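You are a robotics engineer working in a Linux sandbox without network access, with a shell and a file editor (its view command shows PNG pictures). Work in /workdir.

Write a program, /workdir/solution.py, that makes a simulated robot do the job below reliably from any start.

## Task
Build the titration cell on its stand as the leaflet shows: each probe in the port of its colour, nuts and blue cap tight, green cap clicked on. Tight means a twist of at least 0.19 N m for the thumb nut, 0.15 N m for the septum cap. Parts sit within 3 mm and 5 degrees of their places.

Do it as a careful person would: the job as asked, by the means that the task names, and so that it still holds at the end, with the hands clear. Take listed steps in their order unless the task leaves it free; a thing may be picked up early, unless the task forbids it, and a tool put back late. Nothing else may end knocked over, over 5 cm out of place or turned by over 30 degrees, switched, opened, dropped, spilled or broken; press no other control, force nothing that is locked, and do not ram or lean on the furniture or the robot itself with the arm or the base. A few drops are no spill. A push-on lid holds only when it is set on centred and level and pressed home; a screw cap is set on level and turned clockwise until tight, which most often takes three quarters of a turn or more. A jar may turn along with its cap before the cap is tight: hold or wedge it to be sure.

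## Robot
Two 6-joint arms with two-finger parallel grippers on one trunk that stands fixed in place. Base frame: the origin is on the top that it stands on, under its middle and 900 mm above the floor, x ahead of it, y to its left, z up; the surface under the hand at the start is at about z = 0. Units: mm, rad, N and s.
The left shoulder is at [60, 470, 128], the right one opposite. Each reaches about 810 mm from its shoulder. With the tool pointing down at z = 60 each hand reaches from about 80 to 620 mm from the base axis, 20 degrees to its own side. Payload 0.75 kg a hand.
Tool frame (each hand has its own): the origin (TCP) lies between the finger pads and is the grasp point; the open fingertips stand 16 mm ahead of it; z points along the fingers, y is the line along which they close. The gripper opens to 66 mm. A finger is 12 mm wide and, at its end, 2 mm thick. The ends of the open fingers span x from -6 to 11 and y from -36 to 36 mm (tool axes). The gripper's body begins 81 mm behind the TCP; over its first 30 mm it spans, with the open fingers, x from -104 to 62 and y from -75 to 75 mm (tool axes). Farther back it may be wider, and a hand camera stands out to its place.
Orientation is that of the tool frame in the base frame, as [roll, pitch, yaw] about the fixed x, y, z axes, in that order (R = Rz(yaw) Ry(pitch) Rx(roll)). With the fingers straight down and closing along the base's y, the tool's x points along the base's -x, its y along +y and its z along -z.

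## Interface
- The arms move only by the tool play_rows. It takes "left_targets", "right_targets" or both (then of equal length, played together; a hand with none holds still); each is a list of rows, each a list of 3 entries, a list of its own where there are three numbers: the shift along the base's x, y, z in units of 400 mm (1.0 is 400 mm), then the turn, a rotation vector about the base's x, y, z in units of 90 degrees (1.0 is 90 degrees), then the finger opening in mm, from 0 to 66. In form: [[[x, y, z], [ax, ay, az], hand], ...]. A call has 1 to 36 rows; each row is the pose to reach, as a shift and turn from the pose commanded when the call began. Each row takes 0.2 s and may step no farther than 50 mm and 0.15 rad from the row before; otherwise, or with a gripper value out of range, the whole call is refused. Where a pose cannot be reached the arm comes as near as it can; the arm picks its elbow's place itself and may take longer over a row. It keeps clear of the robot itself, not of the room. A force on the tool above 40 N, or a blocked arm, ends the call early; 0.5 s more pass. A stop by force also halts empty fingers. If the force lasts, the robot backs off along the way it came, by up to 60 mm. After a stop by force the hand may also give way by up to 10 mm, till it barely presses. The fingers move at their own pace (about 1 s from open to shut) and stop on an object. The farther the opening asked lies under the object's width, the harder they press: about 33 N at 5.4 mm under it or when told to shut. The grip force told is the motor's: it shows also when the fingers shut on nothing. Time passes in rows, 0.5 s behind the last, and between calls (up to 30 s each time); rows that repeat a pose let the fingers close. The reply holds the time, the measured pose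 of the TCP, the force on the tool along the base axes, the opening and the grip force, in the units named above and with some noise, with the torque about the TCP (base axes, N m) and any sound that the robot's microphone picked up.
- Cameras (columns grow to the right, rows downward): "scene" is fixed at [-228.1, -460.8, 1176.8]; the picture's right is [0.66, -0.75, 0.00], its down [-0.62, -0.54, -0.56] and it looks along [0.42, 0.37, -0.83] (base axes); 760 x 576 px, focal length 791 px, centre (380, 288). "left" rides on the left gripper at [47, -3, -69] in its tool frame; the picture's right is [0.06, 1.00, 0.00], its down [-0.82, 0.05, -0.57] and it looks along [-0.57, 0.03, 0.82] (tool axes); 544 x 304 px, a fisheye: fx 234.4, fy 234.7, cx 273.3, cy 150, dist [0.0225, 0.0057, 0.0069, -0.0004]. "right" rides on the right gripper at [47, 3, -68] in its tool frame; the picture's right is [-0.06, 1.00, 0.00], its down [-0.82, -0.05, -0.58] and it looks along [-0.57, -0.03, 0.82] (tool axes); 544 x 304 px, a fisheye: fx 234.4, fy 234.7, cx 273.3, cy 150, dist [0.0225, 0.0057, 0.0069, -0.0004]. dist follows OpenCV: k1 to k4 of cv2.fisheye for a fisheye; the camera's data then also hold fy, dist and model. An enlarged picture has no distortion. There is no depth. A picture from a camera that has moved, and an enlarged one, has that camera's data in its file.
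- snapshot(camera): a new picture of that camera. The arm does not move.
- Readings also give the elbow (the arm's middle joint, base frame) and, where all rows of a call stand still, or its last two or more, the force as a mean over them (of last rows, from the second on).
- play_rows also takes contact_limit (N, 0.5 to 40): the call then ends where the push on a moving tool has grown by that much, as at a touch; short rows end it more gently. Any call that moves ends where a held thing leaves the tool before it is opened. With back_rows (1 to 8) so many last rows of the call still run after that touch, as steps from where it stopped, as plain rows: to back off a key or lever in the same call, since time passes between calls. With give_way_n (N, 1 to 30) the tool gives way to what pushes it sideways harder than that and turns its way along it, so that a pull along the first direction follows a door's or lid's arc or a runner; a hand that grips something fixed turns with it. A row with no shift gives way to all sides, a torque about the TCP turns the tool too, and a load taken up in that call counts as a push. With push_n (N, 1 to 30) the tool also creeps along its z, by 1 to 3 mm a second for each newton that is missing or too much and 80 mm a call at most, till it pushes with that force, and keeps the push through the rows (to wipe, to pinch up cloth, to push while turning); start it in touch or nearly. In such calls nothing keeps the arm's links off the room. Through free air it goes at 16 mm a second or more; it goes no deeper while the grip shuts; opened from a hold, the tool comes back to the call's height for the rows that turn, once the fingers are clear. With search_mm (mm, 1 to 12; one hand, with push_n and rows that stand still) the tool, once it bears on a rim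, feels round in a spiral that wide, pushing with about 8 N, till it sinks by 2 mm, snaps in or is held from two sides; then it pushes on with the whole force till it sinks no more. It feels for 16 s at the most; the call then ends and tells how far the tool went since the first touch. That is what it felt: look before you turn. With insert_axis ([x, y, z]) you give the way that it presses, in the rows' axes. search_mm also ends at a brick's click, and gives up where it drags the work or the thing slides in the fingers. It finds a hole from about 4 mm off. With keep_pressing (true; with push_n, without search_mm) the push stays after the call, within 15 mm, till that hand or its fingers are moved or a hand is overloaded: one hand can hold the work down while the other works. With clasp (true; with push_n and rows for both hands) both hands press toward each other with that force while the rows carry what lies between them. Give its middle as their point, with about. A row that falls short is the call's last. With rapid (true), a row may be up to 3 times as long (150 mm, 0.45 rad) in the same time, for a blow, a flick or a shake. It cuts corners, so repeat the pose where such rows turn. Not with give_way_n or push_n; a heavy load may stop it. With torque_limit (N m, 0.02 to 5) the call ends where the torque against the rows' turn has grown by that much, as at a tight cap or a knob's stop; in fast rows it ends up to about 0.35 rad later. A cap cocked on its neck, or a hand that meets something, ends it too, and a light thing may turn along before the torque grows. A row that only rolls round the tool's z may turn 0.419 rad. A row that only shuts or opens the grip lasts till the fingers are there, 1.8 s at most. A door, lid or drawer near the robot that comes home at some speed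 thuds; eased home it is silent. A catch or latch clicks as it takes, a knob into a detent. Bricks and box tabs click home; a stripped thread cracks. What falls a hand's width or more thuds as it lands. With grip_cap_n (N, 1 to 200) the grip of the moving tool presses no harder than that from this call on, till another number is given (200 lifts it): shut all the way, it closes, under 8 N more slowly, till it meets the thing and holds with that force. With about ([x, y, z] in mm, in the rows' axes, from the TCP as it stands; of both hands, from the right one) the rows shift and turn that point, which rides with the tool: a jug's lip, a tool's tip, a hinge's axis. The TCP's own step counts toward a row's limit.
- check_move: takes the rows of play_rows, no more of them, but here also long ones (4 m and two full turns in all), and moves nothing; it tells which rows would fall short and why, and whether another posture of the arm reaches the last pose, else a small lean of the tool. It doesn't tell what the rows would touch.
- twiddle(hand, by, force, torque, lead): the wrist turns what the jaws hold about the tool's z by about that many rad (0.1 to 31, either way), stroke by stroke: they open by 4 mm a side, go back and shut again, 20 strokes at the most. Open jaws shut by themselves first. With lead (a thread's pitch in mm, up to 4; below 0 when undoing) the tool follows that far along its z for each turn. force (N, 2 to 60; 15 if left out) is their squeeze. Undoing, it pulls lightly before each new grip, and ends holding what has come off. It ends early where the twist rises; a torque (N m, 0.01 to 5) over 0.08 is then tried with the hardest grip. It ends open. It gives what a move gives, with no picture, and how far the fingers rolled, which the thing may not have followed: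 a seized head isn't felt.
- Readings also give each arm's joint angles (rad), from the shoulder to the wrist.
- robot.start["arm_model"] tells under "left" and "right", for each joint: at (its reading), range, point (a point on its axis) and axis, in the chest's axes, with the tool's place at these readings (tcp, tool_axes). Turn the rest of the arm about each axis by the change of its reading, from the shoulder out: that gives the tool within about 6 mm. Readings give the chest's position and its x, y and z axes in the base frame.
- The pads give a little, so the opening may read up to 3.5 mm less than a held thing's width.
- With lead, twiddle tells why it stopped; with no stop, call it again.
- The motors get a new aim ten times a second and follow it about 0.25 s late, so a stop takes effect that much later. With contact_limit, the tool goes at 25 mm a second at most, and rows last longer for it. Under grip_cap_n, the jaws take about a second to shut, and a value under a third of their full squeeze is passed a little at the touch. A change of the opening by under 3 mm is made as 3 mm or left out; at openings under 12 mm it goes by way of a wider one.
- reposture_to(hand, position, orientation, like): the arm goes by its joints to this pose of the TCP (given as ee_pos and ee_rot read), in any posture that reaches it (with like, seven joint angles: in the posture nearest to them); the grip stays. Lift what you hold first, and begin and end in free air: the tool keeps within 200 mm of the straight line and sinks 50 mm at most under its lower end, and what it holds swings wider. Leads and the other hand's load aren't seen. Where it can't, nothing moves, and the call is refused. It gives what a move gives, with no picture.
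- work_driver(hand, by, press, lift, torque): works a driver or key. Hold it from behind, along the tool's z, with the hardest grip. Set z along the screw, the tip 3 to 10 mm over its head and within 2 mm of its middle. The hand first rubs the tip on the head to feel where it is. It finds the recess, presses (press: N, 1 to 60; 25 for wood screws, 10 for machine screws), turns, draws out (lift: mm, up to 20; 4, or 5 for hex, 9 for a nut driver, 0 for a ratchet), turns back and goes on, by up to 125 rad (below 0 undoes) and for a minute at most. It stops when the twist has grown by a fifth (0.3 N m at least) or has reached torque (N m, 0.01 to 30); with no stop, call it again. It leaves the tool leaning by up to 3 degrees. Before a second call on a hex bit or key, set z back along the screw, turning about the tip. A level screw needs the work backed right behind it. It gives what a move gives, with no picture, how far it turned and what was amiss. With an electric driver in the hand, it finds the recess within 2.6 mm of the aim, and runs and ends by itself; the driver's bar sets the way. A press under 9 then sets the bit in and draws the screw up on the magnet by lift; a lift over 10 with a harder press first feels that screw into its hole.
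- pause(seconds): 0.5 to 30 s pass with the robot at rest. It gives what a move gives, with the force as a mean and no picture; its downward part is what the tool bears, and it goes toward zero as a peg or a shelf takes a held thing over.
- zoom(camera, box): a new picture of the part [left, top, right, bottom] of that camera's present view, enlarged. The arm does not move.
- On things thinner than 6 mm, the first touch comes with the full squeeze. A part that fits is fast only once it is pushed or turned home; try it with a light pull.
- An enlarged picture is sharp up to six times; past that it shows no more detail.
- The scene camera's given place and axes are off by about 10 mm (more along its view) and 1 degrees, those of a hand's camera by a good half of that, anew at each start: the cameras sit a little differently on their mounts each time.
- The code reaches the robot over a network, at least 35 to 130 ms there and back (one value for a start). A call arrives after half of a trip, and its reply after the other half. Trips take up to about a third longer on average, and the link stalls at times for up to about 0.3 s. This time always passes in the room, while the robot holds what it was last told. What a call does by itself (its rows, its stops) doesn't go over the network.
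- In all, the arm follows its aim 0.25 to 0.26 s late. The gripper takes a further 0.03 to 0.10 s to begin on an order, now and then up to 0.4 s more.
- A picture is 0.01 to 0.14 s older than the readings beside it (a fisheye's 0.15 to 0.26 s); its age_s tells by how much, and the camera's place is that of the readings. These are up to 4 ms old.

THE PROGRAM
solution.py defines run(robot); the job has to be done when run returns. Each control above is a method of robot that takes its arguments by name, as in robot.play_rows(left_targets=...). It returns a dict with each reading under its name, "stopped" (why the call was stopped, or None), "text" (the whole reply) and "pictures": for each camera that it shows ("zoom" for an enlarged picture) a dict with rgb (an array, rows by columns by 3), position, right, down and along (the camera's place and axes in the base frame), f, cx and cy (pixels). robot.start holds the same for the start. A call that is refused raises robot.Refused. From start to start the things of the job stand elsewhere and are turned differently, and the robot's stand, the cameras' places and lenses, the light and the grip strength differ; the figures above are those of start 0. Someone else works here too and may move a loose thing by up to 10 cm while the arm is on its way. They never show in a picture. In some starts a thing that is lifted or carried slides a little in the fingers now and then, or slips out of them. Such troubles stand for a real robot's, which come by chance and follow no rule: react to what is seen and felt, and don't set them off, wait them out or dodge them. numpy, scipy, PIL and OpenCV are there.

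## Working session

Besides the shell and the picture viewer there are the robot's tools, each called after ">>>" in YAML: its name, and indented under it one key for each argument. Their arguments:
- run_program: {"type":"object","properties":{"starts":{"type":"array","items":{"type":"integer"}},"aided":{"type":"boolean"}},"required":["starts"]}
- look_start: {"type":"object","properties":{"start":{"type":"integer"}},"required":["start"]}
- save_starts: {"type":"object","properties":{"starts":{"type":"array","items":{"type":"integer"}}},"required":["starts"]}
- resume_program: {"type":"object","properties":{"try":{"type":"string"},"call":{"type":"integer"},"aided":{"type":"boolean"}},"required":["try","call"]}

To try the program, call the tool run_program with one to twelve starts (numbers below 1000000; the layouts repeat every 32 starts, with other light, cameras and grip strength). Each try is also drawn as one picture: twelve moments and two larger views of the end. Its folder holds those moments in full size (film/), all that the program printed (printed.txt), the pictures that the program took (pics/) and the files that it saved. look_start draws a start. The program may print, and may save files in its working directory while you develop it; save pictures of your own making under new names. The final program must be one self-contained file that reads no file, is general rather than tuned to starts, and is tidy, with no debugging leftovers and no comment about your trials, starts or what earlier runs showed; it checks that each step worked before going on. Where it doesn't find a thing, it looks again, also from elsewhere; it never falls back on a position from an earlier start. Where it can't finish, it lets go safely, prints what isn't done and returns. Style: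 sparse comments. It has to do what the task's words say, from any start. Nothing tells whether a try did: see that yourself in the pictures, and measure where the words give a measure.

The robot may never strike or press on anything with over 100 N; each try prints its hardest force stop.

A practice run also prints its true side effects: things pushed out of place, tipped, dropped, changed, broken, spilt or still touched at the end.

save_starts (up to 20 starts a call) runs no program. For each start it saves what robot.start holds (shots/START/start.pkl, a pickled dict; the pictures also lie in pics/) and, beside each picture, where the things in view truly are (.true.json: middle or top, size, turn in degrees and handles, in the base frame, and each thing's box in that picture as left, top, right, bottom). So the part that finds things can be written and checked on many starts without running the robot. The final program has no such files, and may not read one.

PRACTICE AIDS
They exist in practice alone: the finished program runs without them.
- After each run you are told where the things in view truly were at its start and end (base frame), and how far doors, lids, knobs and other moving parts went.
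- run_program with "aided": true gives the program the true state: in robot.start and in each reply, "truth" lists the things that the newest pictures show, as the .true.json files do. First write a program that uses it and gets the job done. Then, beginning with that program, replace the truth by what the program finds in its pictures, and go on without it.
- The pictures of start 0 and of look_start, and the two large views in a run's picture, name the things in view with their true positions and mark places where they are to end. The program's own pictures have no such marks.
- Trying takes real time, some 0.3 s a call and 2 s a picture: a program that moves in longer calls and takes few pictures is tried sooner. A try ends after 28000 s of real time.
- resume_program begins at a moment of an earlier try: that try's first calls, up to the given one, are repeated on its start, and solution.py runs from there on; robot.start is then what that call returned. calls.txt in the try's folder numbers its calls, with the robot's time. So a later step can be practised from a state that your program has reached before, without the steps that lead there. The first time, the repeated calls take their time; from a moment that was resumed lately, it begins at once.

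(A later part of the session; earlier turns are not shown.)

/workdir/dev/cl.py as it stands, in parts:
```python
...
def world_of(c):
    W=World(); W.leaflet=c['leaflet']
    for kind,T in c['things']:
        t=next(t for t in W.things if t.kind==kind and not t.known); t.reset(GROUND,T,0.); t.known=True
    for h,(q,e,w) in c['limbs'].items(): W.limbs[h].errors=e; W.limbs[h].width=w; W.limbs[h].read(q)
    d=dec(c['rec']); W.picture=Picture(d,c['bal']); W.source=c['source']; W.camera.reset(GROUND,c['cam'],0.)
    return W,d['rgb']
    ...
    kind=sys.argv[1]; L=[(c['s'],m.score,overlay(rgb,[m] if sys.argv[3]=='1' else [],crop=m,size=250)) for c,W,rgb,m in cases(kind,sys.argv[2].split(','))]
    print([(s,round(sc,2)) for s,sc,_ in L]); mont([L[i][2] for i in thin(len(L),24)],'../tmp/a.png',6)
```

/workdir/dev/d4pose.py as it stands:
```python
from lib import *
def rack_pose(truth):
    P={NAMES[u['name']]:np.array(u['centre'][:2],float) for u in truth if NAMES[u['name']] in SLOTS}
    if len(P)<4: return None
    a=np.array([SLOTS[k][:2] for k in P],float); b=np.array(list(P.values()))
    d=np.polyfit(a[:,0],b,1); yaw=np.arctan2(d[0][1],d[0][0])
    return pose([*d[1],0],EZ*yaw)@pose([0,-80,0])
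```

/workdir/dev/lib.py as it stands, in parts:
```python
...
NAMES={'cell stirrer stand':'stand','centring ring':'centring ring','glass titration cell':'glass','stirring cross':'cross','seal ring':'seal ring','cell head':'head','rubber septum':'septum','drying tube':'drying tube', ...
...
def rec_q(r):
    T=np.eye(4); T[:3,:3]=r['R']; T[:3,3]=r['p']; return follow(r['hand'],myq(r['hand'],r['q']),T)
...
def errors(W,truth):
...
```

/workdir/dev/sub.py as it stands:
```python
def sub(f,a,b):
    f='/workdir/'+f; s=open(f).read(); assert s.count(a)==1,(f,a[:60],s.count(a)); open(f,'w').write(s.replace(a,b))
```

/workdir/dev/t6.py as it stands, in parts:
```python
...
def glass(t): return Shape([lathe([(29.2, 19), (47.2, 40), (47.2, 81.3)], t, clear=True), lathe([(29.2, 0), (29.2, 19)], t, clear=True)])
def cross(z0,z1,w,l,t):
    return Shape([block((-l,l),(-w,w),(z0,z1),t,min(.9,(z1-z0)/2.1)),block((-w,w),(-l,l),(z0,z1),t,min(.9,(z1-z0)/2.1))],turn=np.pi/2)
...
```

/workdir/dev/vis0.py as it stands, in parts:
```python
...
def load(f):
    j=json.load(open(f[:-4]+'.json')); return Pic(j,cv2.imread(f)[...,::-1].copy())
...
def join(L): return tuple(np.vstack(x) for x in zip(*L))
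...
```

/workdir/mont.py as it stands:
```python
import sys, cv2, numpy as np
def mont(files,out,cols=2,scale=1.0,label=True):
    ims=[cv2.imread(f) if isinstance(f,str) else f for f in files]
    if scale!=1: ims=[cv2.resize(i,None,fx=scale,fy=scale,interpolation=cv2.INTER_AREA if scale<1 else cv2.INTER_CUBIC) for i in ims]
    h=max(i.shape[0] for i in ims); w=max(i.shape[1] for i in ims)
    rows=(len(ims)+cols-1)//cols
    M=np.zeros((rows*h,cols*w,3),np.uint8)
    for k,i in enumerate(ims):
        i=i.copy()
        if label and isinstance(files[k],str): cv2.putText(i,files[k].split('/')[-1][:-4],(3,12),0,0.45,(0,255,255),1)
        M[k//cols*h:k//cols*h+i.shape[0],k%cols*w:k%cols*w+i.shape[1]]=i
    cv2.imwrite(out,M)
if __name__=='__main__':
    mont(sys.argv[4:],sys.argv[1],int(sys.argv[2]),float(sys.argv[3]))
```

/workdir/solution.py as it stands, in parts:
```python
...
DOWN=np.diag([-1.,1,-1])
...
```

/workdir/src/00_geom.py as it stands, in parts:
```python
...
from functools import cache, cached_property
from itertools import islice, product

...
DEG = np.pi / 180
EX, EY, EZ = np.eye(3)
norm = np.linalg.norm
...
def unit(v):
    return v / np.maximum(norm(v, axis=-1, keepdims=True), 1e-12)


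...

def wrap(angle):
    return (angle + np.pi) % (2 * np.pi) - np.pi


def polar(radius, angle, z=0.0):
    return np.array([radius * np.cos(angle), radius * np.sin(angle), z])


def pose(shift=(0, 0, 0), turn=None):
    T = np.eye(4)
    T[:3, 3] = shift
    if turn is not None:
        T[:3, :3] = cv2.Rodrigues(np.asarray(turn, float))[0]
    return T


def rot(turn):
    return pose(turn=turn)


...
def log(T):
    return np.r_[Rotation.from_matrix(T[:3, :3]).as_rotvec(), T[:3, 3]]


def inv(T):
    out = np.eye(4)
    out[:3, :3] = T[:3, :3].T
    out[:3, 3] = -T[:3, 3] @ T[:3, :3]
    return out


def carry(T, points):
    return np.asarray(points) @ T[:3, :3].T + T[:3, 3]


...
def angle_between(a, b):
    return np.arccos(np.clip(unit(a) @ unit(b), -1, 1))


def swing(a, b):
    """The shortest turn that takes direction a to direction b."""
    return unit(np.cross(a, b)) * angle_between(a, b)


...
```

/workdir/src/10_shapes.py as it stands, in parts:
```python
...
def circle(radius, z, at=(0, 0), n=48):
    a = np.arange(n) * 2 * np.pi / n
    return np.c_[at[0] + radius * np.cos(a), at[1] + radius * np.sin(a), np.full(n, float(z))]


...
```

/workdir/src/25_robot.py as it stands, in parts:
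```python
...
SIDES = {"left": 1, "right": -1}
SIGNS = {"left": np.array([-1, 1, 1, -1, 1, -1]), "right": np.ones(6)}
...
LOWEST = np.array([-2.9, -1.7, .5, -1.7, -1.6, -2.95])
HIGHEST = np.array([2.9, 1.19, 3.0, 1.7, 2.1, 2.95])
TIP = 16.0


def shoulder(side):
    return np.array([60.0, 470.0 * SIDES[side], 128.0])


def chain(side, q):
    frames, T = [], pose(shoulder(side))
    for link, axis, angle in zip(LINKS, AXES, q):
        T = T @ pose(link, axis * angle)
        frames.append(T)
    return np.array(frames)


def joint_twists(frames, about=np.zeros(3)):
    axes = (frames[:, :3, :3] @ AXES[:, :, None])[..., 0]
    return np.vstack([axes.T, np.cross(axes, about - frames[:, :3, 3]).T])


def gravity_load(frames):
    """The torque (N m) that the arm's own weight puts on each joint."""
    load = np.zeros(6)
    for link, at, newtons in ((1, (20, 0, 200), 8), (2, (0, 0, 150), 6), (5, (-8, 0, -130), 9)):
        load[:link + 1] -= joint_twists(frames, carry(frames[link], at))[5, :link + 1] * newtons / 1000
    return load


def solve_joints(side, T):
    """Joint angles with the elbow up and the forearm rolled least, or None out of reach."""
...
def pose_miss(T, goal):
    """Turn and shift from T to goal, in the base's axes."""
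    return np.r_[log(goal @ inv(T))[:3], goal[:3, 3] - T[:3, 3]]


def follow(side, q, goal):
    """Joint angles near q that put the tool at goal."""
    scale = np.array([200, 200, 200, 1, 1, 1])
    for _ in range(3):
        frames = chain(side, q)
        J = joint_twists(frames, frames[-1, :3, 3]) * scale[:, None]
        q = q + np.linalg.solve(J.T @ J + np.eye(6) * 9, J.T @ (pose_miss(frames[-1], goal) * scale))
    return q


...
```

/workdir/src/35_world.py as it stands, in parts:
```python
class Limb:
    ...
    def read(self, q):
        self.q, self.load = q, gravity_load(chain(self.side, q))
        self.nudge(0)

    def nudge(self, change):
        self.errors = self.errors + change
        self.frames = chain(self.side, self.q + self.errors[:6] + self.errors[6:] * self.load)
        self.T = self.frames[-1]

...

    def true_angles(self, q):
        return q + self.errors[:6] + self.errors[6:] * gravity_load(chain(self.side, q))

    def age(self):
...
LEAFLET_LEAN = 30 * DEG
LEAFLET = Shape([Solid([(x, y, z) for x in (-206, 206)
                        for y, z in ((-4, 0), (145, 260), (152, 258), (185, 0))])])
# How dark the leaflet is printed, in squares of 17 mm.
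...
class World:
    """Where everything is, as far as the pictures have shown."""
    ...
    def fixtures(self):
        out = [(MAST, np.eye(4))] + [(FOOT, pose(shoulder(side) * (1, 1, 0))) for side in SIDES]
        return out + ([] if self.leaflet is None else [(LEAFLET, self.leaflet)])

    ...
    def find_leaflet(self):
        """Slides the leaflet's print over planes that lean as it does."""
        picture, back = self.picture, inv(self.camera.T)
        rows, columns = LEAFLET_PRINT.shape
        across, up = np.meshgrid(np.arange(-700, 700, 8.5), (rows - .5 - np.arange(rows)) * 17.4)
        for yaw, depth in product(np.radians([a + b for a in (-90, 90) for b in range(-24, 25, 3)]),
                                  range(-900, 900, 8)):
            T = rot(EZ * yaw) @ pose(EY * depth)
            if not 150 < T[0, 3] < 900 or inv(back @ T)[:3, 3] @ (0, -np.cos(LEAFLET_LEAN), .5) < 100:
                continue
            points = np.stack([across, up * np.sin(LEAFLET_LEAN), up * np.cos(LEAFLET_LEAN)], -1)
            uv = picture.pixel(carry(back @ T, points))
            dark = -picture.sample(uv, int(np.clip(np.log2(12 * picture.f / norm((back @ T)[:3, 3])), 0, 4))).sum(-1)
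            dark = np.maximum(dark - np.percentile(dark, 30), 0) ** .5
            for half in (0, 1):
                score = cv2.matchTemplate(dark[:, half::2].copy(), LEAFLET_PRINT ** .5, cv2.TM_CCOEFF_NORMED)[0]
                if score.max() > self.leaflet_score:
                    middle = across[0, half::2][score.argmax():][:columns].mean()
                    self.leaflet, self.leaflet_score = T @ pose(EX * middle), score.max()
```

View /workdir/tmp/a.png

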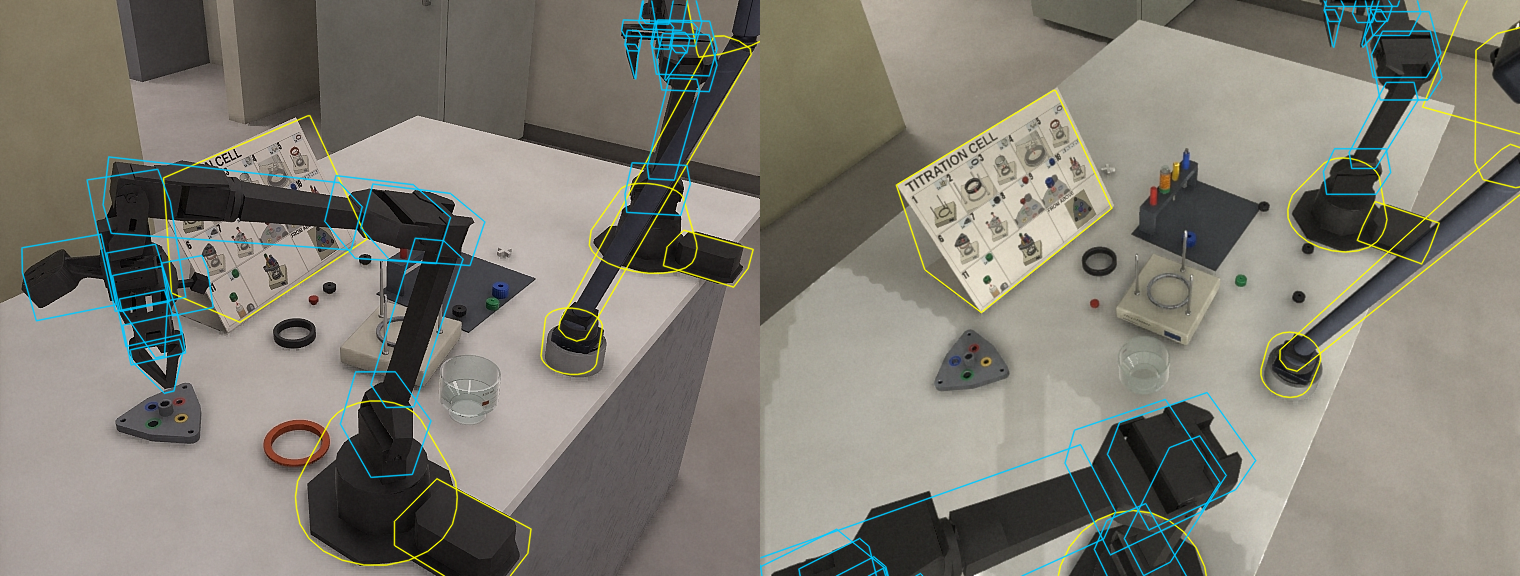

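```bash
cd /workdir/dev && python - <<'EOF'
from sub import sub
sub('src/35_world.py','''for x in (-206, 206)
                        for y, z in ((-4, 0), (145, 260), (152, 258), (185, 0))])])''','''for x in (-213, 213)
                        for y, z in ((-4, 0), (150, 267), (157, 265), (195, 0))])])''')
sub('src/35_world.py','np.meshgrid(np.arange(-700, 700, 8.5), (rows - .5 - np.arange(rows)) * 17.4)','np.meshgrid(np.arange(-700, 700, 8.67), (rows - np.arange(rows)) * 17.46)')
EOF
python - <<'EOF'
from lib import *
from d4pose import rack_pose
for s in range(20):
    tr={}
    for f in glob.glob(f'../shots/{s}/pics/*.true.json'):
        J=json.load(open(f)); J=J if isinstance(J,list) else J.get('things',J)
        for t in J: tr[(t['name'],tuple(t['centre']))]=t
    tr=list(tr.values()); o='%2d'%s
    for k in ['stand','centring ring','glass','seal ring','head','cross','nut','septum','blue cap','green cap','drain tube','electrode']:
        for t in tr:
            if NAMES.get(t['name'])==k:
                c=np.array(t['centre'][:2]); o+=' %s%d/%d'%(k[:2] if k!='seal ring' else 'sr',norm(c-[60,470])/10,norm(c-[60,-470])/10)
                if k=='stand': o+='(%d,%d,%d)'%(*c,t['yaw'])
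    print(o)
EOF
```

```text
 0 st47/72(424,162,167) ce37/65 gl18/79 sr23/98 he41/105 cr76/38 nu76/28 nu87/60 nu69/43 se76/21 bl48/56 gr60/33 dr60/56 el73/45
 1 st36/68(271,177,-88) ce36/88 gl17/77 sr18/104 he33/103 cr83/52 nu43/78 nu47/46 nu85/39 se57/76 bl63/36 gr63/39 dr59/57 el72/46
 2 st44/57(263,71,-101) ce40/80 gl21/73 sr22/84 he37/98 cr81/48 nu64/63 nu84/23 nu54/41 se67/30 bl59/68 gr60/46 dr69/50 el82/41
 3 st87/73(709,-124,-100) ce78/40 gl102/69 sr102/52 he93/36 cr77/51 nu76/60 nu41/74 nu65/58 se61/73 bl60/54 gr66/49 dr56/69 el49/83
 4 st74/61(545,-100,90) ce69/46 gl82/41 sr108/61 he100/38 cr75/83 nu93/61 nu53/88 nu34/88 se59/58 bl42/65 gr59/51 dr54/65 el44/78
 5 st39/65(293,146,-87) ce25/84 gl25/69 sr19/95 he42/111 cr40/53 nu79/64 nu66/57 nu73/41 se42/52 bl79/30 gr49/74 dr60/57 el73/46
 6 st40/66(305,150,-90) ce48/81 gl16/82 sr24/105 he39/99 cr72/39 nu30/81 nu65/35 nu55/56 se65/43 bl71/58 gr80/28 dr60/57 el73/46
 7 st55/48(286,-42,-177) ce67/57 gl36/64 sr17/77 he51/90 cr99/58 nu89/17 nu79/14 nu65/28 se55/62 bl73/37 gr65/32 dr78/44 el92/37
 8 st35/61(180,132,87) ce46/81 gl24/84 sr16/98 he38/97 cr41/71 nu52/51 nu55/41 nu75/28 se30/75 bl60/68 gr72/62 dr60/57 el73/46
 9 st42/66(333,141,-89) ce51/77 gl22/83 sr16/100 he40/103 cr68/35 nu56/53 nu60/34 nu68/46 se56/40 bl59/70 gr76/59 dr60/57 el73/46
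10 st57/48(305,-50,-90) ce69/56 gl37/60 sr18/79 he38/87 cr60/35 nu87/47 nu95/50 nu78/24 se47/70 bl68/26 gr91/31 dr78/41 el92/36
11 st29/68(182,206,-92) ce16/92 gl38/76 sr16/107 he39/113 cr41/53 nu42/58 nu72/29 nu55/38 se72/51 bl61/33 gr76/48 dr53/60 el66/48
12 st47/55(279,44,-80) ce35/81 gl34/59 sr17/96 he51/100 cr48/75 nu59/42 nu69/45 nu76/24 se67/30 bl93/33 gr62/63 dr69/51 el82/42
13 st33/70(255,203,90) ce38/89 gl23/87 sr18/100 he35/105 nu53/75 nu65/30 nu39/55 se57/69 bl48/80 gr55/39 dr53/58 el66/46
14 st39/69(321,176,-68) ce39/89 gl24/69 sr19/95 he36/103 cr65/64 nu56/67 nu55/61 nu61/36 se81/51 bl47/49 gr80/40 dr60/57 el73/46
15 st91/74(730,-148,-104) ce86/40 gl71/45 sr110/61 he107/41 cr61/88 nu51/95 nu49/84 nu68/84 se80/61 bl51/74 gr41/89 dr53/64 el44/77
16 st36/66(255,161,11) ce44/80 gl23/70 sr17/94 he39/108 cr77/31 nu57/70 nu68/61 nu49/50 se54/74 bl59/39 gr54/43 dr57/55 el70/44
17 st74/76(646,14,2) ce70/45 gl92/72 sr106/63 he94/35 cr57/57 nu29/71 nu62/60 nu56/74 se49/93 bl50/107 gr29/83 dr47/73 el39/87
18 st35/64(220,151,-93) ce43/78 gl25/82 sr18/101 he46/104 cr55/38 nu48/68 nu54/39 nu67/26 bl65/40 gr68/33 dr57/54 el71/43
19 st51/46(201,-23,-108) ce50/70 gl33/63 sr17/81 he32/86 cr85/49 nu102/50 nu63/30 nu73/49 se75/41 bl91/27 gr76/17 dr76/45 el90/38
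```

```bash
cd /workdir/dev; cat >> lib.py <<'EOF'
def top_view(W,k=.33,extra=()):
    img=np.full((int(1000*k),int(1500*k),3),235,np.uint8)
    px=lambda P:np.c_[(750-P[:,1])*k,(900-P[:,0])*k]
    for sh,T in W.fixtures()+[(t.shape,t.T) for t in sorted(W.things,key=lambda t:-t.shape.radius) if t.known]+list(extra):
        for s in (sh.solids[:1] if sh is MAST else sh.solids):
            c=(120,120,120) if s.colour is None else tuple(float(v) for v in np.clip(130+unit(s.colour)[::-1]*130,0,255))
            cv2.polylines(img,[cv2.convexHull((px(carry(T,s.corners))*16).astype(np.int32))],True,c,1,cv2.LINE_AA,4)
    for h in SIDES:
        for r in (480,600): cv2.circle(img,tuple(int(v) for v in px(shoulder(h)[None])[0]),int(r*k),(200,170,170),1,cv2.LINE_AA)
    return img
EOF
python - <<'EOF'
from cl import *
ims=[]
for s in (0,1,2,3,4,7,8,10,12,15,16,17):
    c=[c for c in C if c['s']==s and c['tag']=='full'][0]; W,rgb=world_of(c); W.leaflet=None; W.find_leaflet(); im=top_view(W); cv2.putText(im,str(s),(5,20),0,.7,(0,0,255),2); ims.append(im)
mont(ims,'../tmp/a.png',3)
EOF
```

```text
(no output)
```

View /workdir/tmp/a.png

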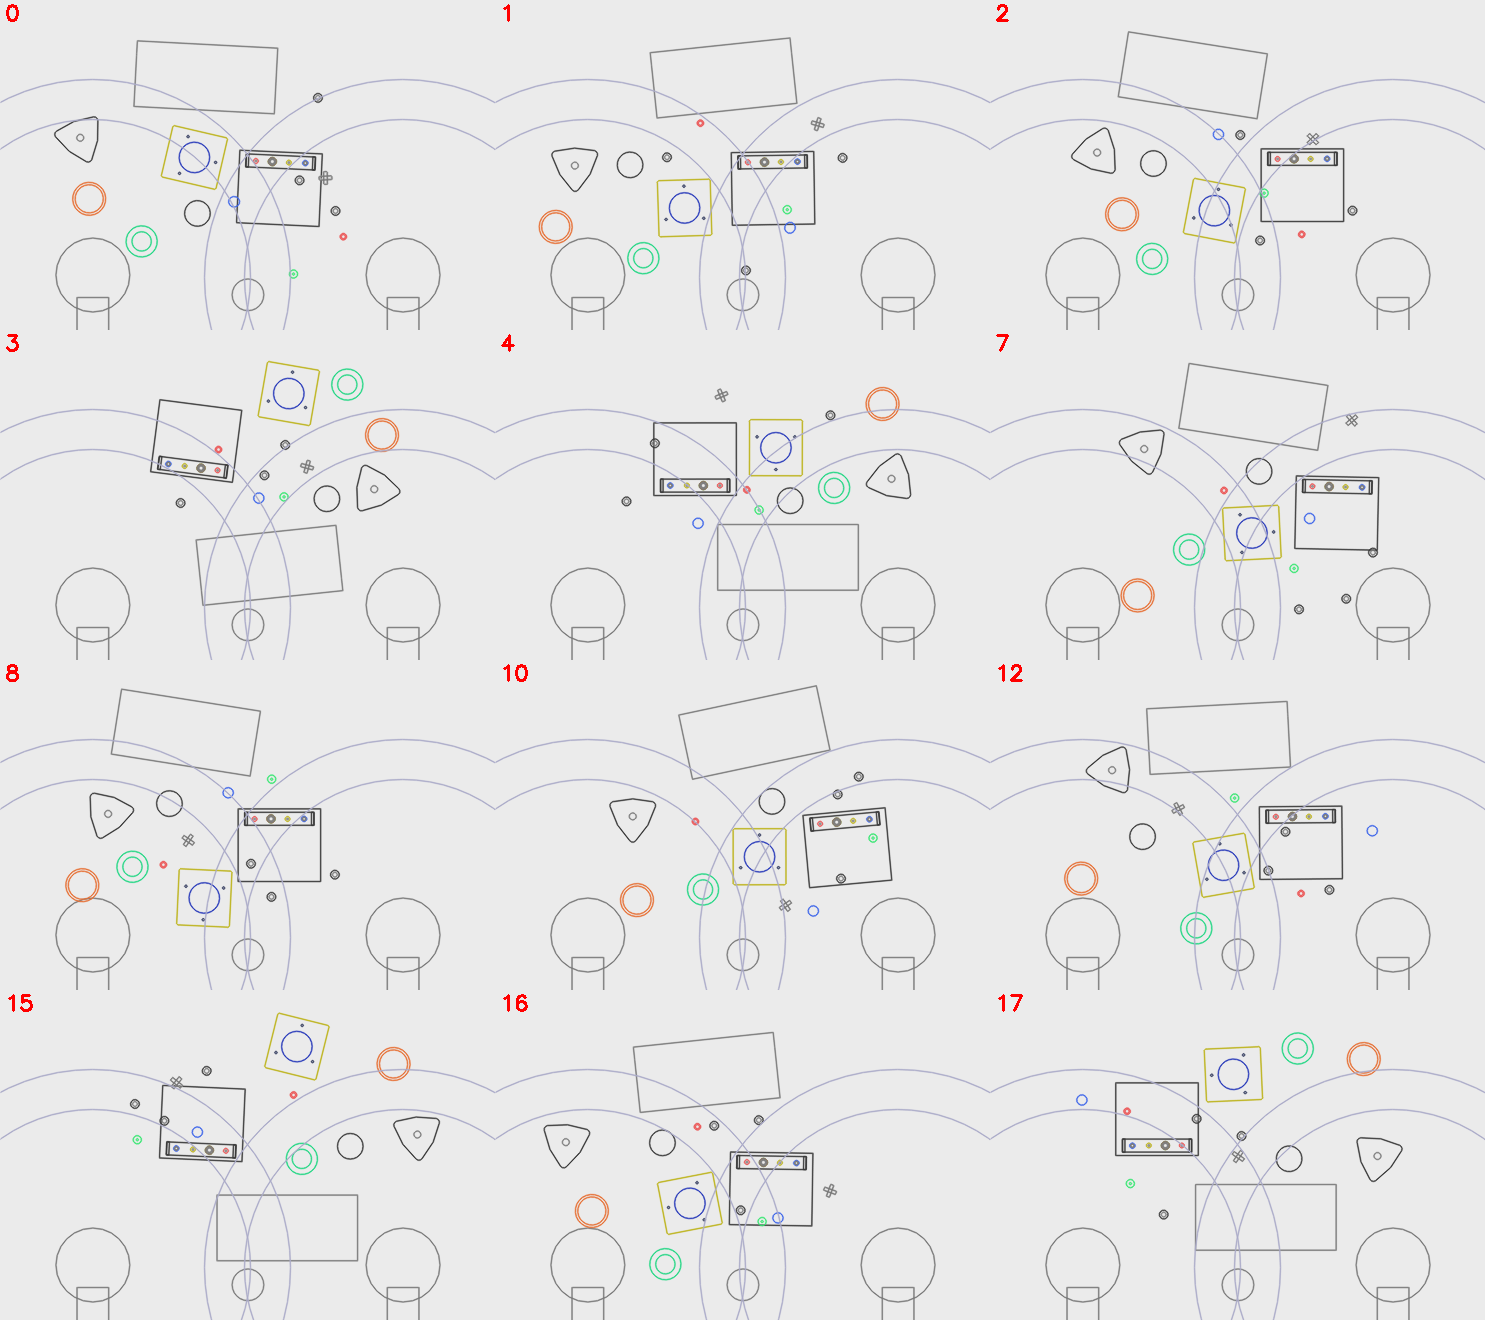

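```bash
cd /workdir/dev; cat e3.py | cut -c1-260; python - <<'EOF'
from lib import *
D=pickle.load(open('../runs/007_start9/log.pkl','rb'))
print(type(D), len(D), (D[0].keys() if isinstance(D,list) else D.keys()))
D=pickle.load(open('../runs/008_start0/log.pkl','rb')); print({k:v for k,v in D['left'][0].items() if k in('f','cx','cy')}, D['start'].keys()); print({k:v for k,v in D['first']['left'].items() if k!='rgb'})
EOF
```

```text
def run(robot):
    T={t['name']:t for t in robot.start['truth']}
    st=np.array(T['cell stirrer stand']['centre'])
    hand='left' if np.linalg.norm(st-SH['left'])<np.linalg.norm(st-SH['right']) else 'right'
    a=Arm(robot,hand); o=Arm(robot,'right' if hand=='left' else 'left')
    p=SH[o.h]+[250,0,150]; o.go(p,orient(o.h,p)); a.take(o.d)
    p=a.cp.copy(); p[2]=240; a.go(p,a.cR,w=0)
    p=np.array([st[0],st[1],220.]); R=orient(hand,p); a.go(p,R); 
    out=[]
    def rec(tag): out.append(dict(tag=tag,p=a.p,R=a.R,cp=a.cp,cR=a.cR,q=a.q,F=a.F,t=a.d['t'],M=a.d[hand+'_moment'],stopped=a.d['stopped']))
    rec('s')
    for ax in np.eye(3):
        for sg,n in ((1,6),(-1,10),(1,4)):
            for i in range(n): a.rel(ax*sg*1.5); rec('step')
    for i in range(3): a.take(robot.pause(seconds=1)); rec('pause')
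    for sg in (1,-1,1,-1):
        for i in range(4): a.rel([0,0,sg*8]); rec('big')
    a.go([st[0],st[1],95],R); rec('low')
    d=a.rel([0,0,-60],contact_limit=6); rec('touch'); print(d['text'][:400])
    a.rel([0,0,0]); rec('after')
    for i in range(6): a.rel([0,0,-3]); rec('press')
    for i in range(6): a.rel([0,0,3]); rec('release')
    u=SH[hand]-st; u[2]=0; u/=np.linalg.norm(u); u=Rz(0.5 if hand=='right' else -0.5)@u
    a.rel([0,0,-6])
    for i in range(12): a.rel(u*10); rec('drag')
    d=robot.snapshot(camera='scene'); print([(t['centre'],t['yaw']) for t in d['truth'] if 'stand' in t['name']])
    a.rel(-u*15); a.rel([0,0,180]); rec('up')
    pickle.dump(out,open('log.pkl','wb'))
<class 'list'> 108 dict_keys(['tag', 'p', 'R', 'cp', 'cR', 'q', 'F', 't', 'M', 'stopped'])
{'f': 260.5, 'cx': 274.9, 'cy': 390.7} dict_keys(['stopped', 'text', 't', 'left_ee_pos', 'left_ee_rot', 'left_ft_force', 'left_moment', 'left_width', 'left_grasp_force', 'left_joint angles', 'left_elbow', 'right_ee_pos', 'right_ee_rot', 'right_ft_force', 'right_moment', 'right_width', 'right_grasp_force', 'right_joint angles', 'right_elbow', 'chest position', 'chest axes', 'truth', 'arm_model'])
{'position': array([240.6,  13.2, 293.9]), 'right': array([-0.05,  1.  ,  0.02]), 'down': array([0.82, 0.03, 0.57]), 'along': array([ 0.57,  0.04, -0.82]), 'f': 234.4, 'cx': 273.3, 'cy': 150.0, 'fy': 234.7, 'dist': array([ 0.02,  0.01,  0.01, -0.  ]), 'model': 'fisheye', 'age_s': 0.249}
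```

```bash
cd /workdir/dev; cat > k1.py <<'EOF'
from lib import *
for s,h in ((9,'left'),(10,'right')):
    D=pickle.load(open(f'../runs/007_start{s}/log.pkl','rb')); L=[];Tq=[];Q=[]
    for r in D:
        r['hand']=h; q=rec_q(r); C=np.eye(4); C[:3,:3]=r['cR']; C[:3,3]=r['cp']; fr=chain(h,q); J=joint_twists(fr,fr[-1,:3,3])
        L.append((follow(h,q,C)-q)*1000); Tq.append(-(J.T@np.r_[np.array(r['M'])*1000,r['F']])/1000); Q.append(q)
    L=np.array(L);Tq=np.array(Tq);Q=np.array(Q); tags=np.array([r['tag'] for r in D]); n=np.flatnonzero(tags=='low')[0]
    print(s,'q',Q[0])
    for j in range(6):
        p=np.polyfit(L[:n,j],Tq[:n,j],1); print(' j',j,'K %.0f'%(p[0]*1000),'lag0 %.1f'%(-p[1]/p[0]),'res %.2f'%np.std(Tq[:n,j]-np.polyval(p,L[:n,j])),'lag range',np.percentile(L[:n,j],[0,10,90,100]),'tq range',np.percentile(Tq[:n,j],[2,98]))
    for i in list(range(n-5,n+15)): print(tags[i][:5],L[i].round(1),Tq[i].round(1),D[i]['F'],D[i]['p'])
EOF
python k1.py
```

```text
9 q [-0.87  0.25  1.27 -0.02  1.63 -0.  ]
 j 0 K 10 lag0 -8.4 res 0.20 lag range [-13.76 -12.47  -6.27  -4.75] tq range [-0.35  0.45]
 j 1 K -40 lag0 -10.9 res 0.58 lag range [-18.72 -15.26   2.54   7.95] tq range [-1.14  0.9 ]
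 j 2 K 198 lag0 2.6 res 0.73 lag range [-8.22 -5.24 12.31 20.24] tq range [-2.19  2.41]
 j 3 K 11 lag0 19.5 res 0.10 lag range [17.47 17.5  19.65 19.86] tq range [-0.18  0.21]
 j 4 K -208 lag0 -10.1 res 0.63 lag range [-19.41 -15.73  -7.6   -6.27] tq range [-1.3   1.63]
 j 5 K 3 lag0 -3.6 res 0.02 lag range [-7.22 -5.82  1.74  3.45] tq range [-0.03  0.04]
big [ -8.4   1.4   2.2  19.9 -10.6   0.5] [-0.1 -1.  -2.1 -0.1 -1.1 -0. ] [-3.7  5.  -4.4] [331.5 142.3 253.3]
big [ -8.9  -3.9  20.2  19.8 -19.4  -0.4] [-0.1  0.8  1.3 -0.1  0.5  0. ] [ 2.3 -2.3  3.3] [332.8 141.1 248.4]
big [ -8.8  -6.   13.6  18.7 -16.6  -1. ] [0.1 0.7 1.7 0.1 0.9 0. ] [ 3.  -4.1  3.3] [332.8 141.3 237.5]
big [ -8.5  -9.   10.8  18.7 -13.7   0.7] [-0.1  0.5  1.7 -0.1  1.  -0. ] [ 3.8 -4.   2.8] [333.  140.9 227.4]
big [ -8.5 -10.2  11.8  19.6 -15.6  -0.7] [-0.4  0.1  1.7 -0.2  1.3  0. ] [ 5.1 -4.8  1.9] [332.8 140.8 219.2]
low [ -7.7  16.3   2.5  18.6 -19.  -12.2] [-0.2  0.9  0.9 -0.1  0.1  0. ] [ 0.9 -0.5  2.3] [331.2 142.8 102.7]
touch [ 0. -0.  0. -0. -0.  0.] [-0.  -0.3 -0.4  0.  -0.   0. ] [-0.5  0.6 -1. ] [330.8 143.4  65.4]
after [  0.3  -0.9   1.7  -0.2 -12.8   1.6] [ 0.1 -0.7 -1.4  0.  -0.6  0. ] [-2.4  2.6 -1.5] [329.4 144.9  65.5]
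press [  0.    4.    5.9  -0.2 -14.9   0.4] [ 0.1  0.4  0.1  0.1 -0.2 -0. ] [-0.4  0.1  1.4] [330.3 144.   65.7]
press [  0.2   6.5  11.7  -1.3 -18.3  -6.9] [ 0.2  2.5  1.   0.3 -0.2 -0.1] [-1.7  1.7  5.6] [331.3 143.   65.3]
press [ -0.7  11.8  13.6  -1.  -16.8 -19.9] [-0.3  5.1  2.8  0.3  0.1 -0.3] [-0.5  2.8 11. ] [332.4 142.2  65.1]
press [ -2.3  15.5  18.2   2.4 -22.3 -28.9] [ 0.1  6.3  3.3  0.6  0.1 -0.4] [-1.7  3.  13.3] [332.9 141.7  64.9]
press [ -1.9  20.7  20.    1.8 -22.5 -37.2] [-0.1  7.6  3.5  0.6 -0.1 -0.5] [-3.   5.7 16.2] [333.5 140.9  64.6]
press [ -2.9  26.7  20.5   4.6 -20.2 -40.6] [-0.6  9.1  4.1  0.5 -0.2 -0.6] [-2.7  7.5 19.6] [334.2 140.   64.3]
relea [ -3.   21.7  17.6   4.5 -14.3 -40.8] [-0.3  7.8  3.7  0.5  0.  -0.5] [-2.4  5.6 16.4] [334.1 140.2  64.4]
relea [ -2.2  18.5  11.5   4.1  -9.7 -29.8] [ 0.2  5.5  2.   0.4 -0.4 -0.3] [-3.8  5.1 11.9] [333.  141.1  64.4]
relea [ -2.   13.3   7.9   3.6  -9.7 -18.4] [-0.1  3.9  1.4  0.3 -0.4 -0.1] [-2.6  3.8  8.7] [332.  142.3  64.2]
relea [ -1.6   9.    4.3   3.4  -6.6 -13. ] [-0.2  2.3  0.5  0.1 -0.3 -0.1] [-1.8  3.4  5. ] [331.3 142.9  64.4]
relea [-1.4  4.1 -0.2  1.  -8.  -2.6] [-0.2 -0.1 -1.5 -0.1 -1.  -0. ] [-3.   4.5  0.4] [330.2 144.7  64.1]
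relea [-1.1 -0.1 -2.9  0.9 -7.1 -2.4] [-0.1 -0.4 -1.7 -0.  -0.9  0. ] [-3.3  4.3 -0.6] [329.5 145.4  64.6]
10 q [ 1.04  0.46  0.95  0.01  1.73 -0.  ]
 j 0 K -9 lag0 2.1 res 0.23 lag range [-0.    1.29  6.77  8.19] tq range [-0.49  0.45]
 j 1 K -38 lag0 -11.5 res 0.66 lag range [-28.14 -22.45   8.17  15.72] tq range [-1.36  1.06]
 j 2 K 174 lag0 -14.0 res 1.16 lag range [-39.31 -25.37  -2.55   3.45] tq range [-2.52  2.75]
 j 3 K -6 lag0 -9.1 res 0.10 lag range [-10.79 -10.75  -6.79  -6.57] tq range [-0.23  0.2 ]
 j 4 K -177 lag0 7.6 res 1.18 lag range [-3.53  0.1  13.34 20.57] tq range [-1.86  2.36]
 j 5 K 3 lag0 1.7 res 0.02 lag range [-0.89  0.62  6.85  8.  ] tq range [-0.04  0.06]
big [  3.4   5.1 -21.   -6.9  10.8   2.2] [ 0.  -1.  -2.2  0.  -1.7  0. ] [-4.7 -8.2 -4.6] [304.9 -50.8 248.5]
big [  3.2 -12.1   0.2  -6.8  -2.2   2.2] [-0.6  0.3  1.2 -0.2  1.1 -0. ] [2.  5.8 2.3] [305.7 -49.3 238.2]
big [  3.5 -23.1  -3.3  -7.7   0.4   2.5] [ 0.5  0.   2.1  0.2  2.1 -0. ] [6.4 9.  2.5] [306.2 -48.4 223.8]
big [  2.8 -28.1   0.   -6.6  -1.9   2.3] [ 0.   0.1  2.4 -0.   2.3  0. ] [ 6.1 10.3  2.5] [306.2 -48.1 214.3]
big [  2.9 -27.1  -1.3  -6.6  -1.6   2.6] [0.4 0.3 2.5 0.2 2.2 0. ] [6.8 9.8 2.7] [306.  -48.5 206.4]
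low [ 2.6  7.9 -8.  -6.8  0.1  4. ] [-0.1  0.9  0.6 -0.  -0.  -0. ] [0.1 0.5 2. ] [304.  -51.6  96.5]
touch [-0.  0. -0.  0.  0. -0.] [ 0.  -1.   0.4 -0.1  0.4 -0. ] [ 2.4  4.1 -1.4] [305.4 -50.8  67. ]
after [ 0.6  1.3 -1.2 -0.  -4.1  0.6] [ 0.5 -1.   0.4  0.   0.4 -0.1] [ 3.3  3.8 -1.3] [305.1 -51.9  67.3]
press [  0.9   4.    5.1  -3.1 -15.2   3.8] [ 0.  -0.1  0.2  0.   0.1 -0. ] [0.9 1.4 0. ] [304.6 -51.8  67.4]
press [  1.7   7.3   9.7  -5.2 -23.1   5.2] [0.  2.3 2.  0.  0.1 0. ] [1.8 2.9 5.6] [304.6 -51.8  67.3]
press [  1.5  10.   14.3  -5.3 -25.4   7.1] [ 0.3  2.7  2.6  0.   0.4 -0. ] [3.  4.1 6.3] [305.1 -50.8  66.9]
press [  1.9  14.   16.2  -5.3 -26.3   6.5] [0.3 3.4 3.1 0.  0.3 0. ] [3.3 4.5 8.1] [305.6 -50.3  66.4]
press [  2.2  17.9  18.1  -5.3 -25.    7.9] [-0.3  4.5  3.4 -0.2 -0.2 -0. ] [ 1.8  4.1 10.9] [306.3 -49.4  65.8]
press [  4.7  17.1  16.9  -5.4 -21.1   6.4] [ 0.1  2.6  3.5 -0.2  0.7 -0. ] [4.8 7.9 6.4] [307.6 -49.6  62.1]
relea [  4.8  10.5  13.7  -5.4 -15.3   6.6] [ 0.3  1.9  2.2 -0.   0.3 -0. ] [3.3 4.4 4.9] [307.5 -49.9  61. ]
relea [ 5.4  8.3  6.6 -5.3 -6.9  5.2] [ 0.7 -0.4  0.9  0.1  0.4 -0.1] [ 4.   4.1 -0.1] [307.4 -50.6  60.9]
relea [ 7.4  4.   4.7 -5.3 -7.8  6.1] [ 0.6 -0.4  1.   0.   0.4 -0. ] [4.  4.6 0. ] [307.7 -52.   61.3]
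relea [  8.3   0.1   4.   -5.3 -12.2   7. ] [ 0.9 -2.3 -1.2  0.2 -0.1 -0. ] [ 2.  -0.2 -4.4] [307.4 -53.4  62.2]
relea [  8.5  -3.6   4.3  -5.2 -18.8   7. ] [ 0.8 -0.8 -0.8  0.2 -0.4 -0. ] [ 0.8 -1.9 -1.1] [306.7 -54.7  63.5]
relea [  8.5  -7.3   1.2  -5.2 -15.9   7. ] [ 0.3 -0.4 -0.1 -0.  -0.  -0. ] [ 0.9  0.6 -0.6] [306.4 -55.2  63.8]
```

```bash
cd /workdir/dev && python - <<'EOF'
from sub import sub
sub('src/25_robot.py','''def follow(side, q, goal):
    """Joint angles near q that put the tool at goal."""
    scale = np.array([200, 200, 200, 1, 1, 1])
    for _ in range(3):
        frames = chain(side, q)
        J = joint_twists(frames, frames[-1, :3, 3]) * scale[:, None]
        q = q + np.linalg.solve(J.T @ J + np.eye(6) * 9, J.T @ (pose_miss(frames[-1], goal) * scale))
    return q
''','''def follow(side, q, goal, grip=np.eye(4), any_yaw=False):
    """Joint angles near q that bring grip, a pose in the tool frame, to goal."""
    scale = np.array([200, 200, 0 if any_yaw else 200, 1, 1, 1])
    for _ in range(3):
        frames = chain(side, q)
        T = frames[-1] @ grip
        miss = pose_miss(T, goal)
        if any_yaw:
            miss[:3] = swing(T[:3, 2], goal[:3, 2])
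        J = joint_twists(frames, T[:3, 3]) * scale[:, None]
        q = q + np.linalg.solve(J.T @ J + np.eye(6) * 9, J.T @ (miss * scale))
    return q


def within_range(q):
    return q is not None and (q > LOWEST).all() and (q < HIGHEST).all()


def joint_travel(a, b):
    """About how far (mm) any part of the arm goes between two postures."""
    turn = b - a
    return norm(turn * (550, 450, 330, 200, 150, 110))


def posture(side, radius, bearing, z, tilt=0.0, roll=0.0):
    """Joint angles for a tool that leans outward from the shoulder by tilt."""
    place = shoulder(side) * (1, 1, 0) + polar(radius, bearing, z)
    return solve_joints(side, pose(place, EZ * bearing) @ rot(-EY * tilt) @ DOWN @ rot(EZ * roll))
''')
sub('src/25_robot.py','TIP = 16.0\n','DOWN = np.diag([-1.0, 1, -1, 1])\nTIP = 16.0\n')
sub('src/00_geom.py','''    return unit(np.cross(a, b)) * angle_between(a, b)''','''    return unit(cross(a, b)) * angle_between(a, b)''')
sub('src/00_geom.py','''def wrap(angle):''','''def cross(a, b):
    return a[..., [1, 2, 0]] * b[..., [2, 0, 1]] - a[..., [2, 0, 1]] * b[..., [1, 2, 0]]


def wrap(angle):''')
sub('src/00_geom.py','''    return np.r_[Rotation.from_matrix(T[:3, :3]).as_rotvec(), T[:3, 3]]''','''    return np.concatenate([Rotation.from_matrix(T[:3, :3]).as_rotvec(), T[:3, 3]])''')
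sub('src/25_robot.py','''    return np.r_[log(goal @ inv(T))[:3], goal[:3, 3] - T[:3, 3]]''','''    return np.concatenate([log(goal @ inv(T))[:3], goal[:3, 3] - T[:3, 3]])''')
sub('src/35_world.py','''    def true_angles(self, q):
        return q + self.errors[:6] + self.errors[6:] * gravity_load(chain(self.side, q))
''','''    def as_read(self, angles):
        return angles - self.errors[:6] - self.errors[6:] * gravity_load(chain(self.side, angles))
''')
sub('src/35_world.py','''        self.frames = chain(self.side, self.q + self.errors[:6] + self.errors[6:] * self.load)
''','''        self.angles = self.q + self.errors[:6] + self.errors[6:] * self.load
        self.frames = chain(self.side, self.angles)
''')
EOF
cd /workdir; sed -i 's/np\.cross(/cross(/g' src/*.py; sed -i 's/^def cross(z0/def crossm(z0/' dev/t6.py
cat > src/40_arm.py <<'EOF'
# ---------------------------------------------------------------- moving an arm

class Stopped(Trouble):
    """The robot ended a move early."""


class Arm:
    """Moves a limb. Its joints are soft and stick, so each is led by its slack in the way it goes."""
    SLACK = np.array([3.5, 12, 10, 4, 6, 4]) / 1000
    STIFFNESS = np.array([43, 300, 250, 10, 40, 10])

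    def __init__(self, robot, limb):
        self.robot, self.limb, self.side = robot, limb, limb.side
        self.slack, self.bias, self.way = self.SLACK.copy(), np.zeros(6), np.zeros(6)
        self.opening, self.held = 66.0, None
        self.take(robot.start)
        self.rebase()

    def take(self, reply):
        side = self.side
        turn = Rotation.from_euler("xyz", reply[side + "_ee_rot"]).as_rotvec()
        q = np.array(reply[side + "_joint angles"])[[0, 1, 3, 4, 5, 6]] * SIGNS[side]
        self.limb.read(follow(side, q, pose(reply[side + "_ee_pos"], turn)))
        self.limb.width, self.reply = reply[side + "_width"], reply

    def rebase(self):
        self.aim = chain(self.side, self.limb.q + self.bias)[-1]

    def play(self, aims):
        """Commands joint angles, one set per row, or more rows where the steps are too long."""
        poses = [self.aim]
        for T in (chain(self.side, q)[-1] for q in aims):
            start, miss = poses[-1], pose_miss(poses[-1], T)
            count = int(max(norm(miss[:3]) / .125, norm(miss[3:]) / 48)) + 1
            poses += [pose(start[:3, 3] + step[3:], step[:3]) @ pose(turn=log(start)[:3])
                      for step in np.outer(np.arange(1, count + 1) / count, miss)]
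        while len(poses) > 1:
            steps = list(takewhile(lambda step: norm(step[:3]) < 1.8, (pose_miss(self.aim, T) for T in poses[1:37])))
            rows = [[(step[3:] / 400).tolist(), (step[:3] / (np.pi / 2)).tolist(), float(self.opening)]
                    for step in steps]
            poses = poses[len(rows):]
            self.aim = poses[0]
            self.take(self.robot.play_rows(**{self.side + "_targets": rows}))
            if self.reply["stopped"]:
                self.rebase()
                raise Stopped(self.reply["stopped"])

    def move(self, path, push=0.0, learn=True):
        """Goes through true joint angles, one set per row, and then presses down with push newtons."""
        limb, aims, way = self.limb, [], self.way
        start = last = limb.q
        for q in map(limb.as_read, path):
            way = np.where(abs(q - last) > .0006, np.sign(q - last), way)
            last = np.where(abs(q - last) > .0006, q, last)
            aims.append(q + self.bias + way * self.slack)
        if push:
            frames = chain(self.side, q)
            lead = -push / 1000 * joint_twists(frames, frames[-1, :3, 3])[5] / self.STIFFNESS
            aims += [aims[-1] + lead * share for share in np.linspace(0, 1, int(push / 4) + 2)[1:]]
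        before, self.way = self.way, way
        self.play(aims + aims[-1:] * (3 if abs(q - start)[3] > .004 else 1))
        if learn and not push:
            self.learn(start, q, before)

    def learn(self, start, goal, before):
        wanted, late = goal - start, goal - self.limb.q
        moved = abs(wanted) > .0006
        stuck = moved & (abs(self.limb.q - start) < np.minimum(.25 * abs(wanted), .002))
        late = np.where(moved, late + stuck * self.way * .0015, 0)
        if joint_travel(start, goal) < 60:
            change = (before * self.way < 0) * self.way * late / 2
            change = np.clip(self.slack + change, .4 * self.SLACK, 2.2 * self.SLACK) - self.slack
            self.slack += change
            late -= self.way * change
        self.bias += np.clip(late, -.06, .06)

    def go(self, *waypoints):
        """Moves by the joints, easing off at each waypoint."""
        path = [self.limb.angles]
        for q in waypoints:
            shares = np.linspace(0, np.pi, int(joint_travel(path[-1], q) / 32) + 3)[1:]
            path += list(path[-1] + np.outer((1 - np.cos(shares)) / 2, q - path[-1]))
        self.move(path[1:])

    def steer(self, grip, goal, any_yaw=True, step=12.0, **more):
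        """Brings grip, a pose in the tool frame, to goal in a straight line."""
        grip, path = self.limb.tool.local @ grip, [self.limb.angles]
        start = self.limb.T @ grip
        miss = pose_miss(start, goal)
        if any_yaw:
            miss[:3] = swing(start[:3, 2], goal[:3, 2])
        count = int(max(norm(miss[3:]) / step, norm(miss[:3]) / .05)) + 2
        for part in np.outer(np.sin(np.arange(1, count + 1) / count * np.pi / 2), miss):
            T = pose(start[:3, 3] + part[3:], part[:3]) @ rot(log(start)[:3])
            path.append(follow(self.side, path[-1], T, grip, any_yaw))
        self.move(path[1:], **more)

    def grip(self, opening):
        """Sets the opening with the arm at rest."""
        self.opening = opening
        self.play([self.limb.q + self.bias + self.way * self.slack / 2] * 2)
EOF
sed -i 's/from itertools import islice, product/from itertools import islice, product, takewhile/' src/00_geom.py
cat > dev/build.py <<'EOF'
"""usage: build.py [extra dev files...]   (none: the clean program)"""
import sys,glob
parts=[open(f).read().strip('\n') for f in sorted(glob.glob('/workdir/src/[0-9]*.py'))]+[open('/workdir/dev/'+f).read() for f in sys.argv[1:]]
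open('/workdir/solution.py','w').write('\n\n\n'.join(parts)+'\n')
EOF
cat > dev/e5.py <<'EOF'
import pickle
def run(robot):
    W=World(); arms={s:Arm(robot,W.limbs[s]) for s in SIDES}; log_=[]; rng=np.random.default_rng(1)
    move=Arm.move
    def logged(self,path,**k):
        r=dict(side=self.side,q0=self.limb.q.copy(),path=np.array(path),bias=self.bias.copy(),slack=self.slack.copy(),way0=self.way.copy(),tag=tag)
        move(self,path,**k); r.update(q=self.limb.q.copy(),aim=self.aim.copy(),way=self.way.copy(),F=self.reply[self.side+'_ft_force'],t=self.reply['t']); log_.append(r)
    Arm.move=logged; tag='start'
    for s,a in arms.items():
        T=a.limb.T.copy(); T[2,3]=315; a.steer(np.eye(4),T,step=30); a.go(posture(s,280,-20*DEG*SIDES[s],315))
    for s,a in arms.items():
        for r,z,tilt in ((300,190,0),(450,190,0),(520,190,0),(400,240,0),(620,200,35),(690,200,55),(380,200,45),(480,200,0)):
            b=rng.uniform(5,25)*DEG*SIDES[s]; roll=rng.uniform(-1.5,1.5)*(tilt==0)
            q=posture(s,r,b,z+45,tilt*DEG,roll)
            if not within_range(q): q=posture(s,r,b,z+20,tilt*DEG,roll)
            tag='via'; a.go(posture(s,min(r,350),b,330,tilt*DEG,roll)); tag='hover'; a.go(q)
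            goal=chain(s,posture(s,r,b,z,tilt*DEG,roll))[-1]; grip=inv(goal)@pose(goal[:3,3]-EZ*20); goal=goal@grip
            for h,n in ((18,3),(8,.7),(3,.3),(3,.7),(3,0),(-5,0)):
                goal=pose(np.r_[rng.normal(size=2)*n,0])@goal; tag='h%d_%.1f'%(h,n); G=pose(EZ*h)@goal
                a.steer(grip,G); T=a.limb.T@grip; log_[-1].update(err=T[:3,3]-G[:3,3],tilt=angle_between(T[:3,2],EZ),case=(r,z,tilt))
            tag='up'; a.steer(grip,pose(EZ*20)@goal)
        a.go(posture(s,280,0,315))
    pickle.dump(log_,open('log.pkl','wb'))
EOF
python dev/build.py e5.py; cd dev; python - <<'EOF'
from lib import *
rng=np.random.default_rng(0)
for i in range(5):
    q=np.array([rng.uniform(-1,1),rng.uniform(-.5,.8),rng.uniform(.6,2),rng.uniform(-1,1),rng.uniform(-1,1.8),rng.uniform(-2,2)]); print(abs(solve_joints('left',chain('left',q)[-1])-q).max(),end=' ')
print(posture('left',300,0,200),posture('left',690,0,220,55*DEG))
import timeit; print(timeit.timeit(lambda:chain('left',q),number=1000),timeit.timeit(lambda:follow('left',q,chain('left',q)[-1]),number=1000))
EOF
```

```text
1.3322676295501878e-15 2.220446049250313e-16 3.0531133177191805e-16 5.551115123125783e-16 5.551115123125783e-16 [ 0.   -0.19  1.87  0.    1.46  0.  ] [0.   0.64 0.93 0.   0.61 0.  ]
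0.05843679200006591 0.4332935599995835
```

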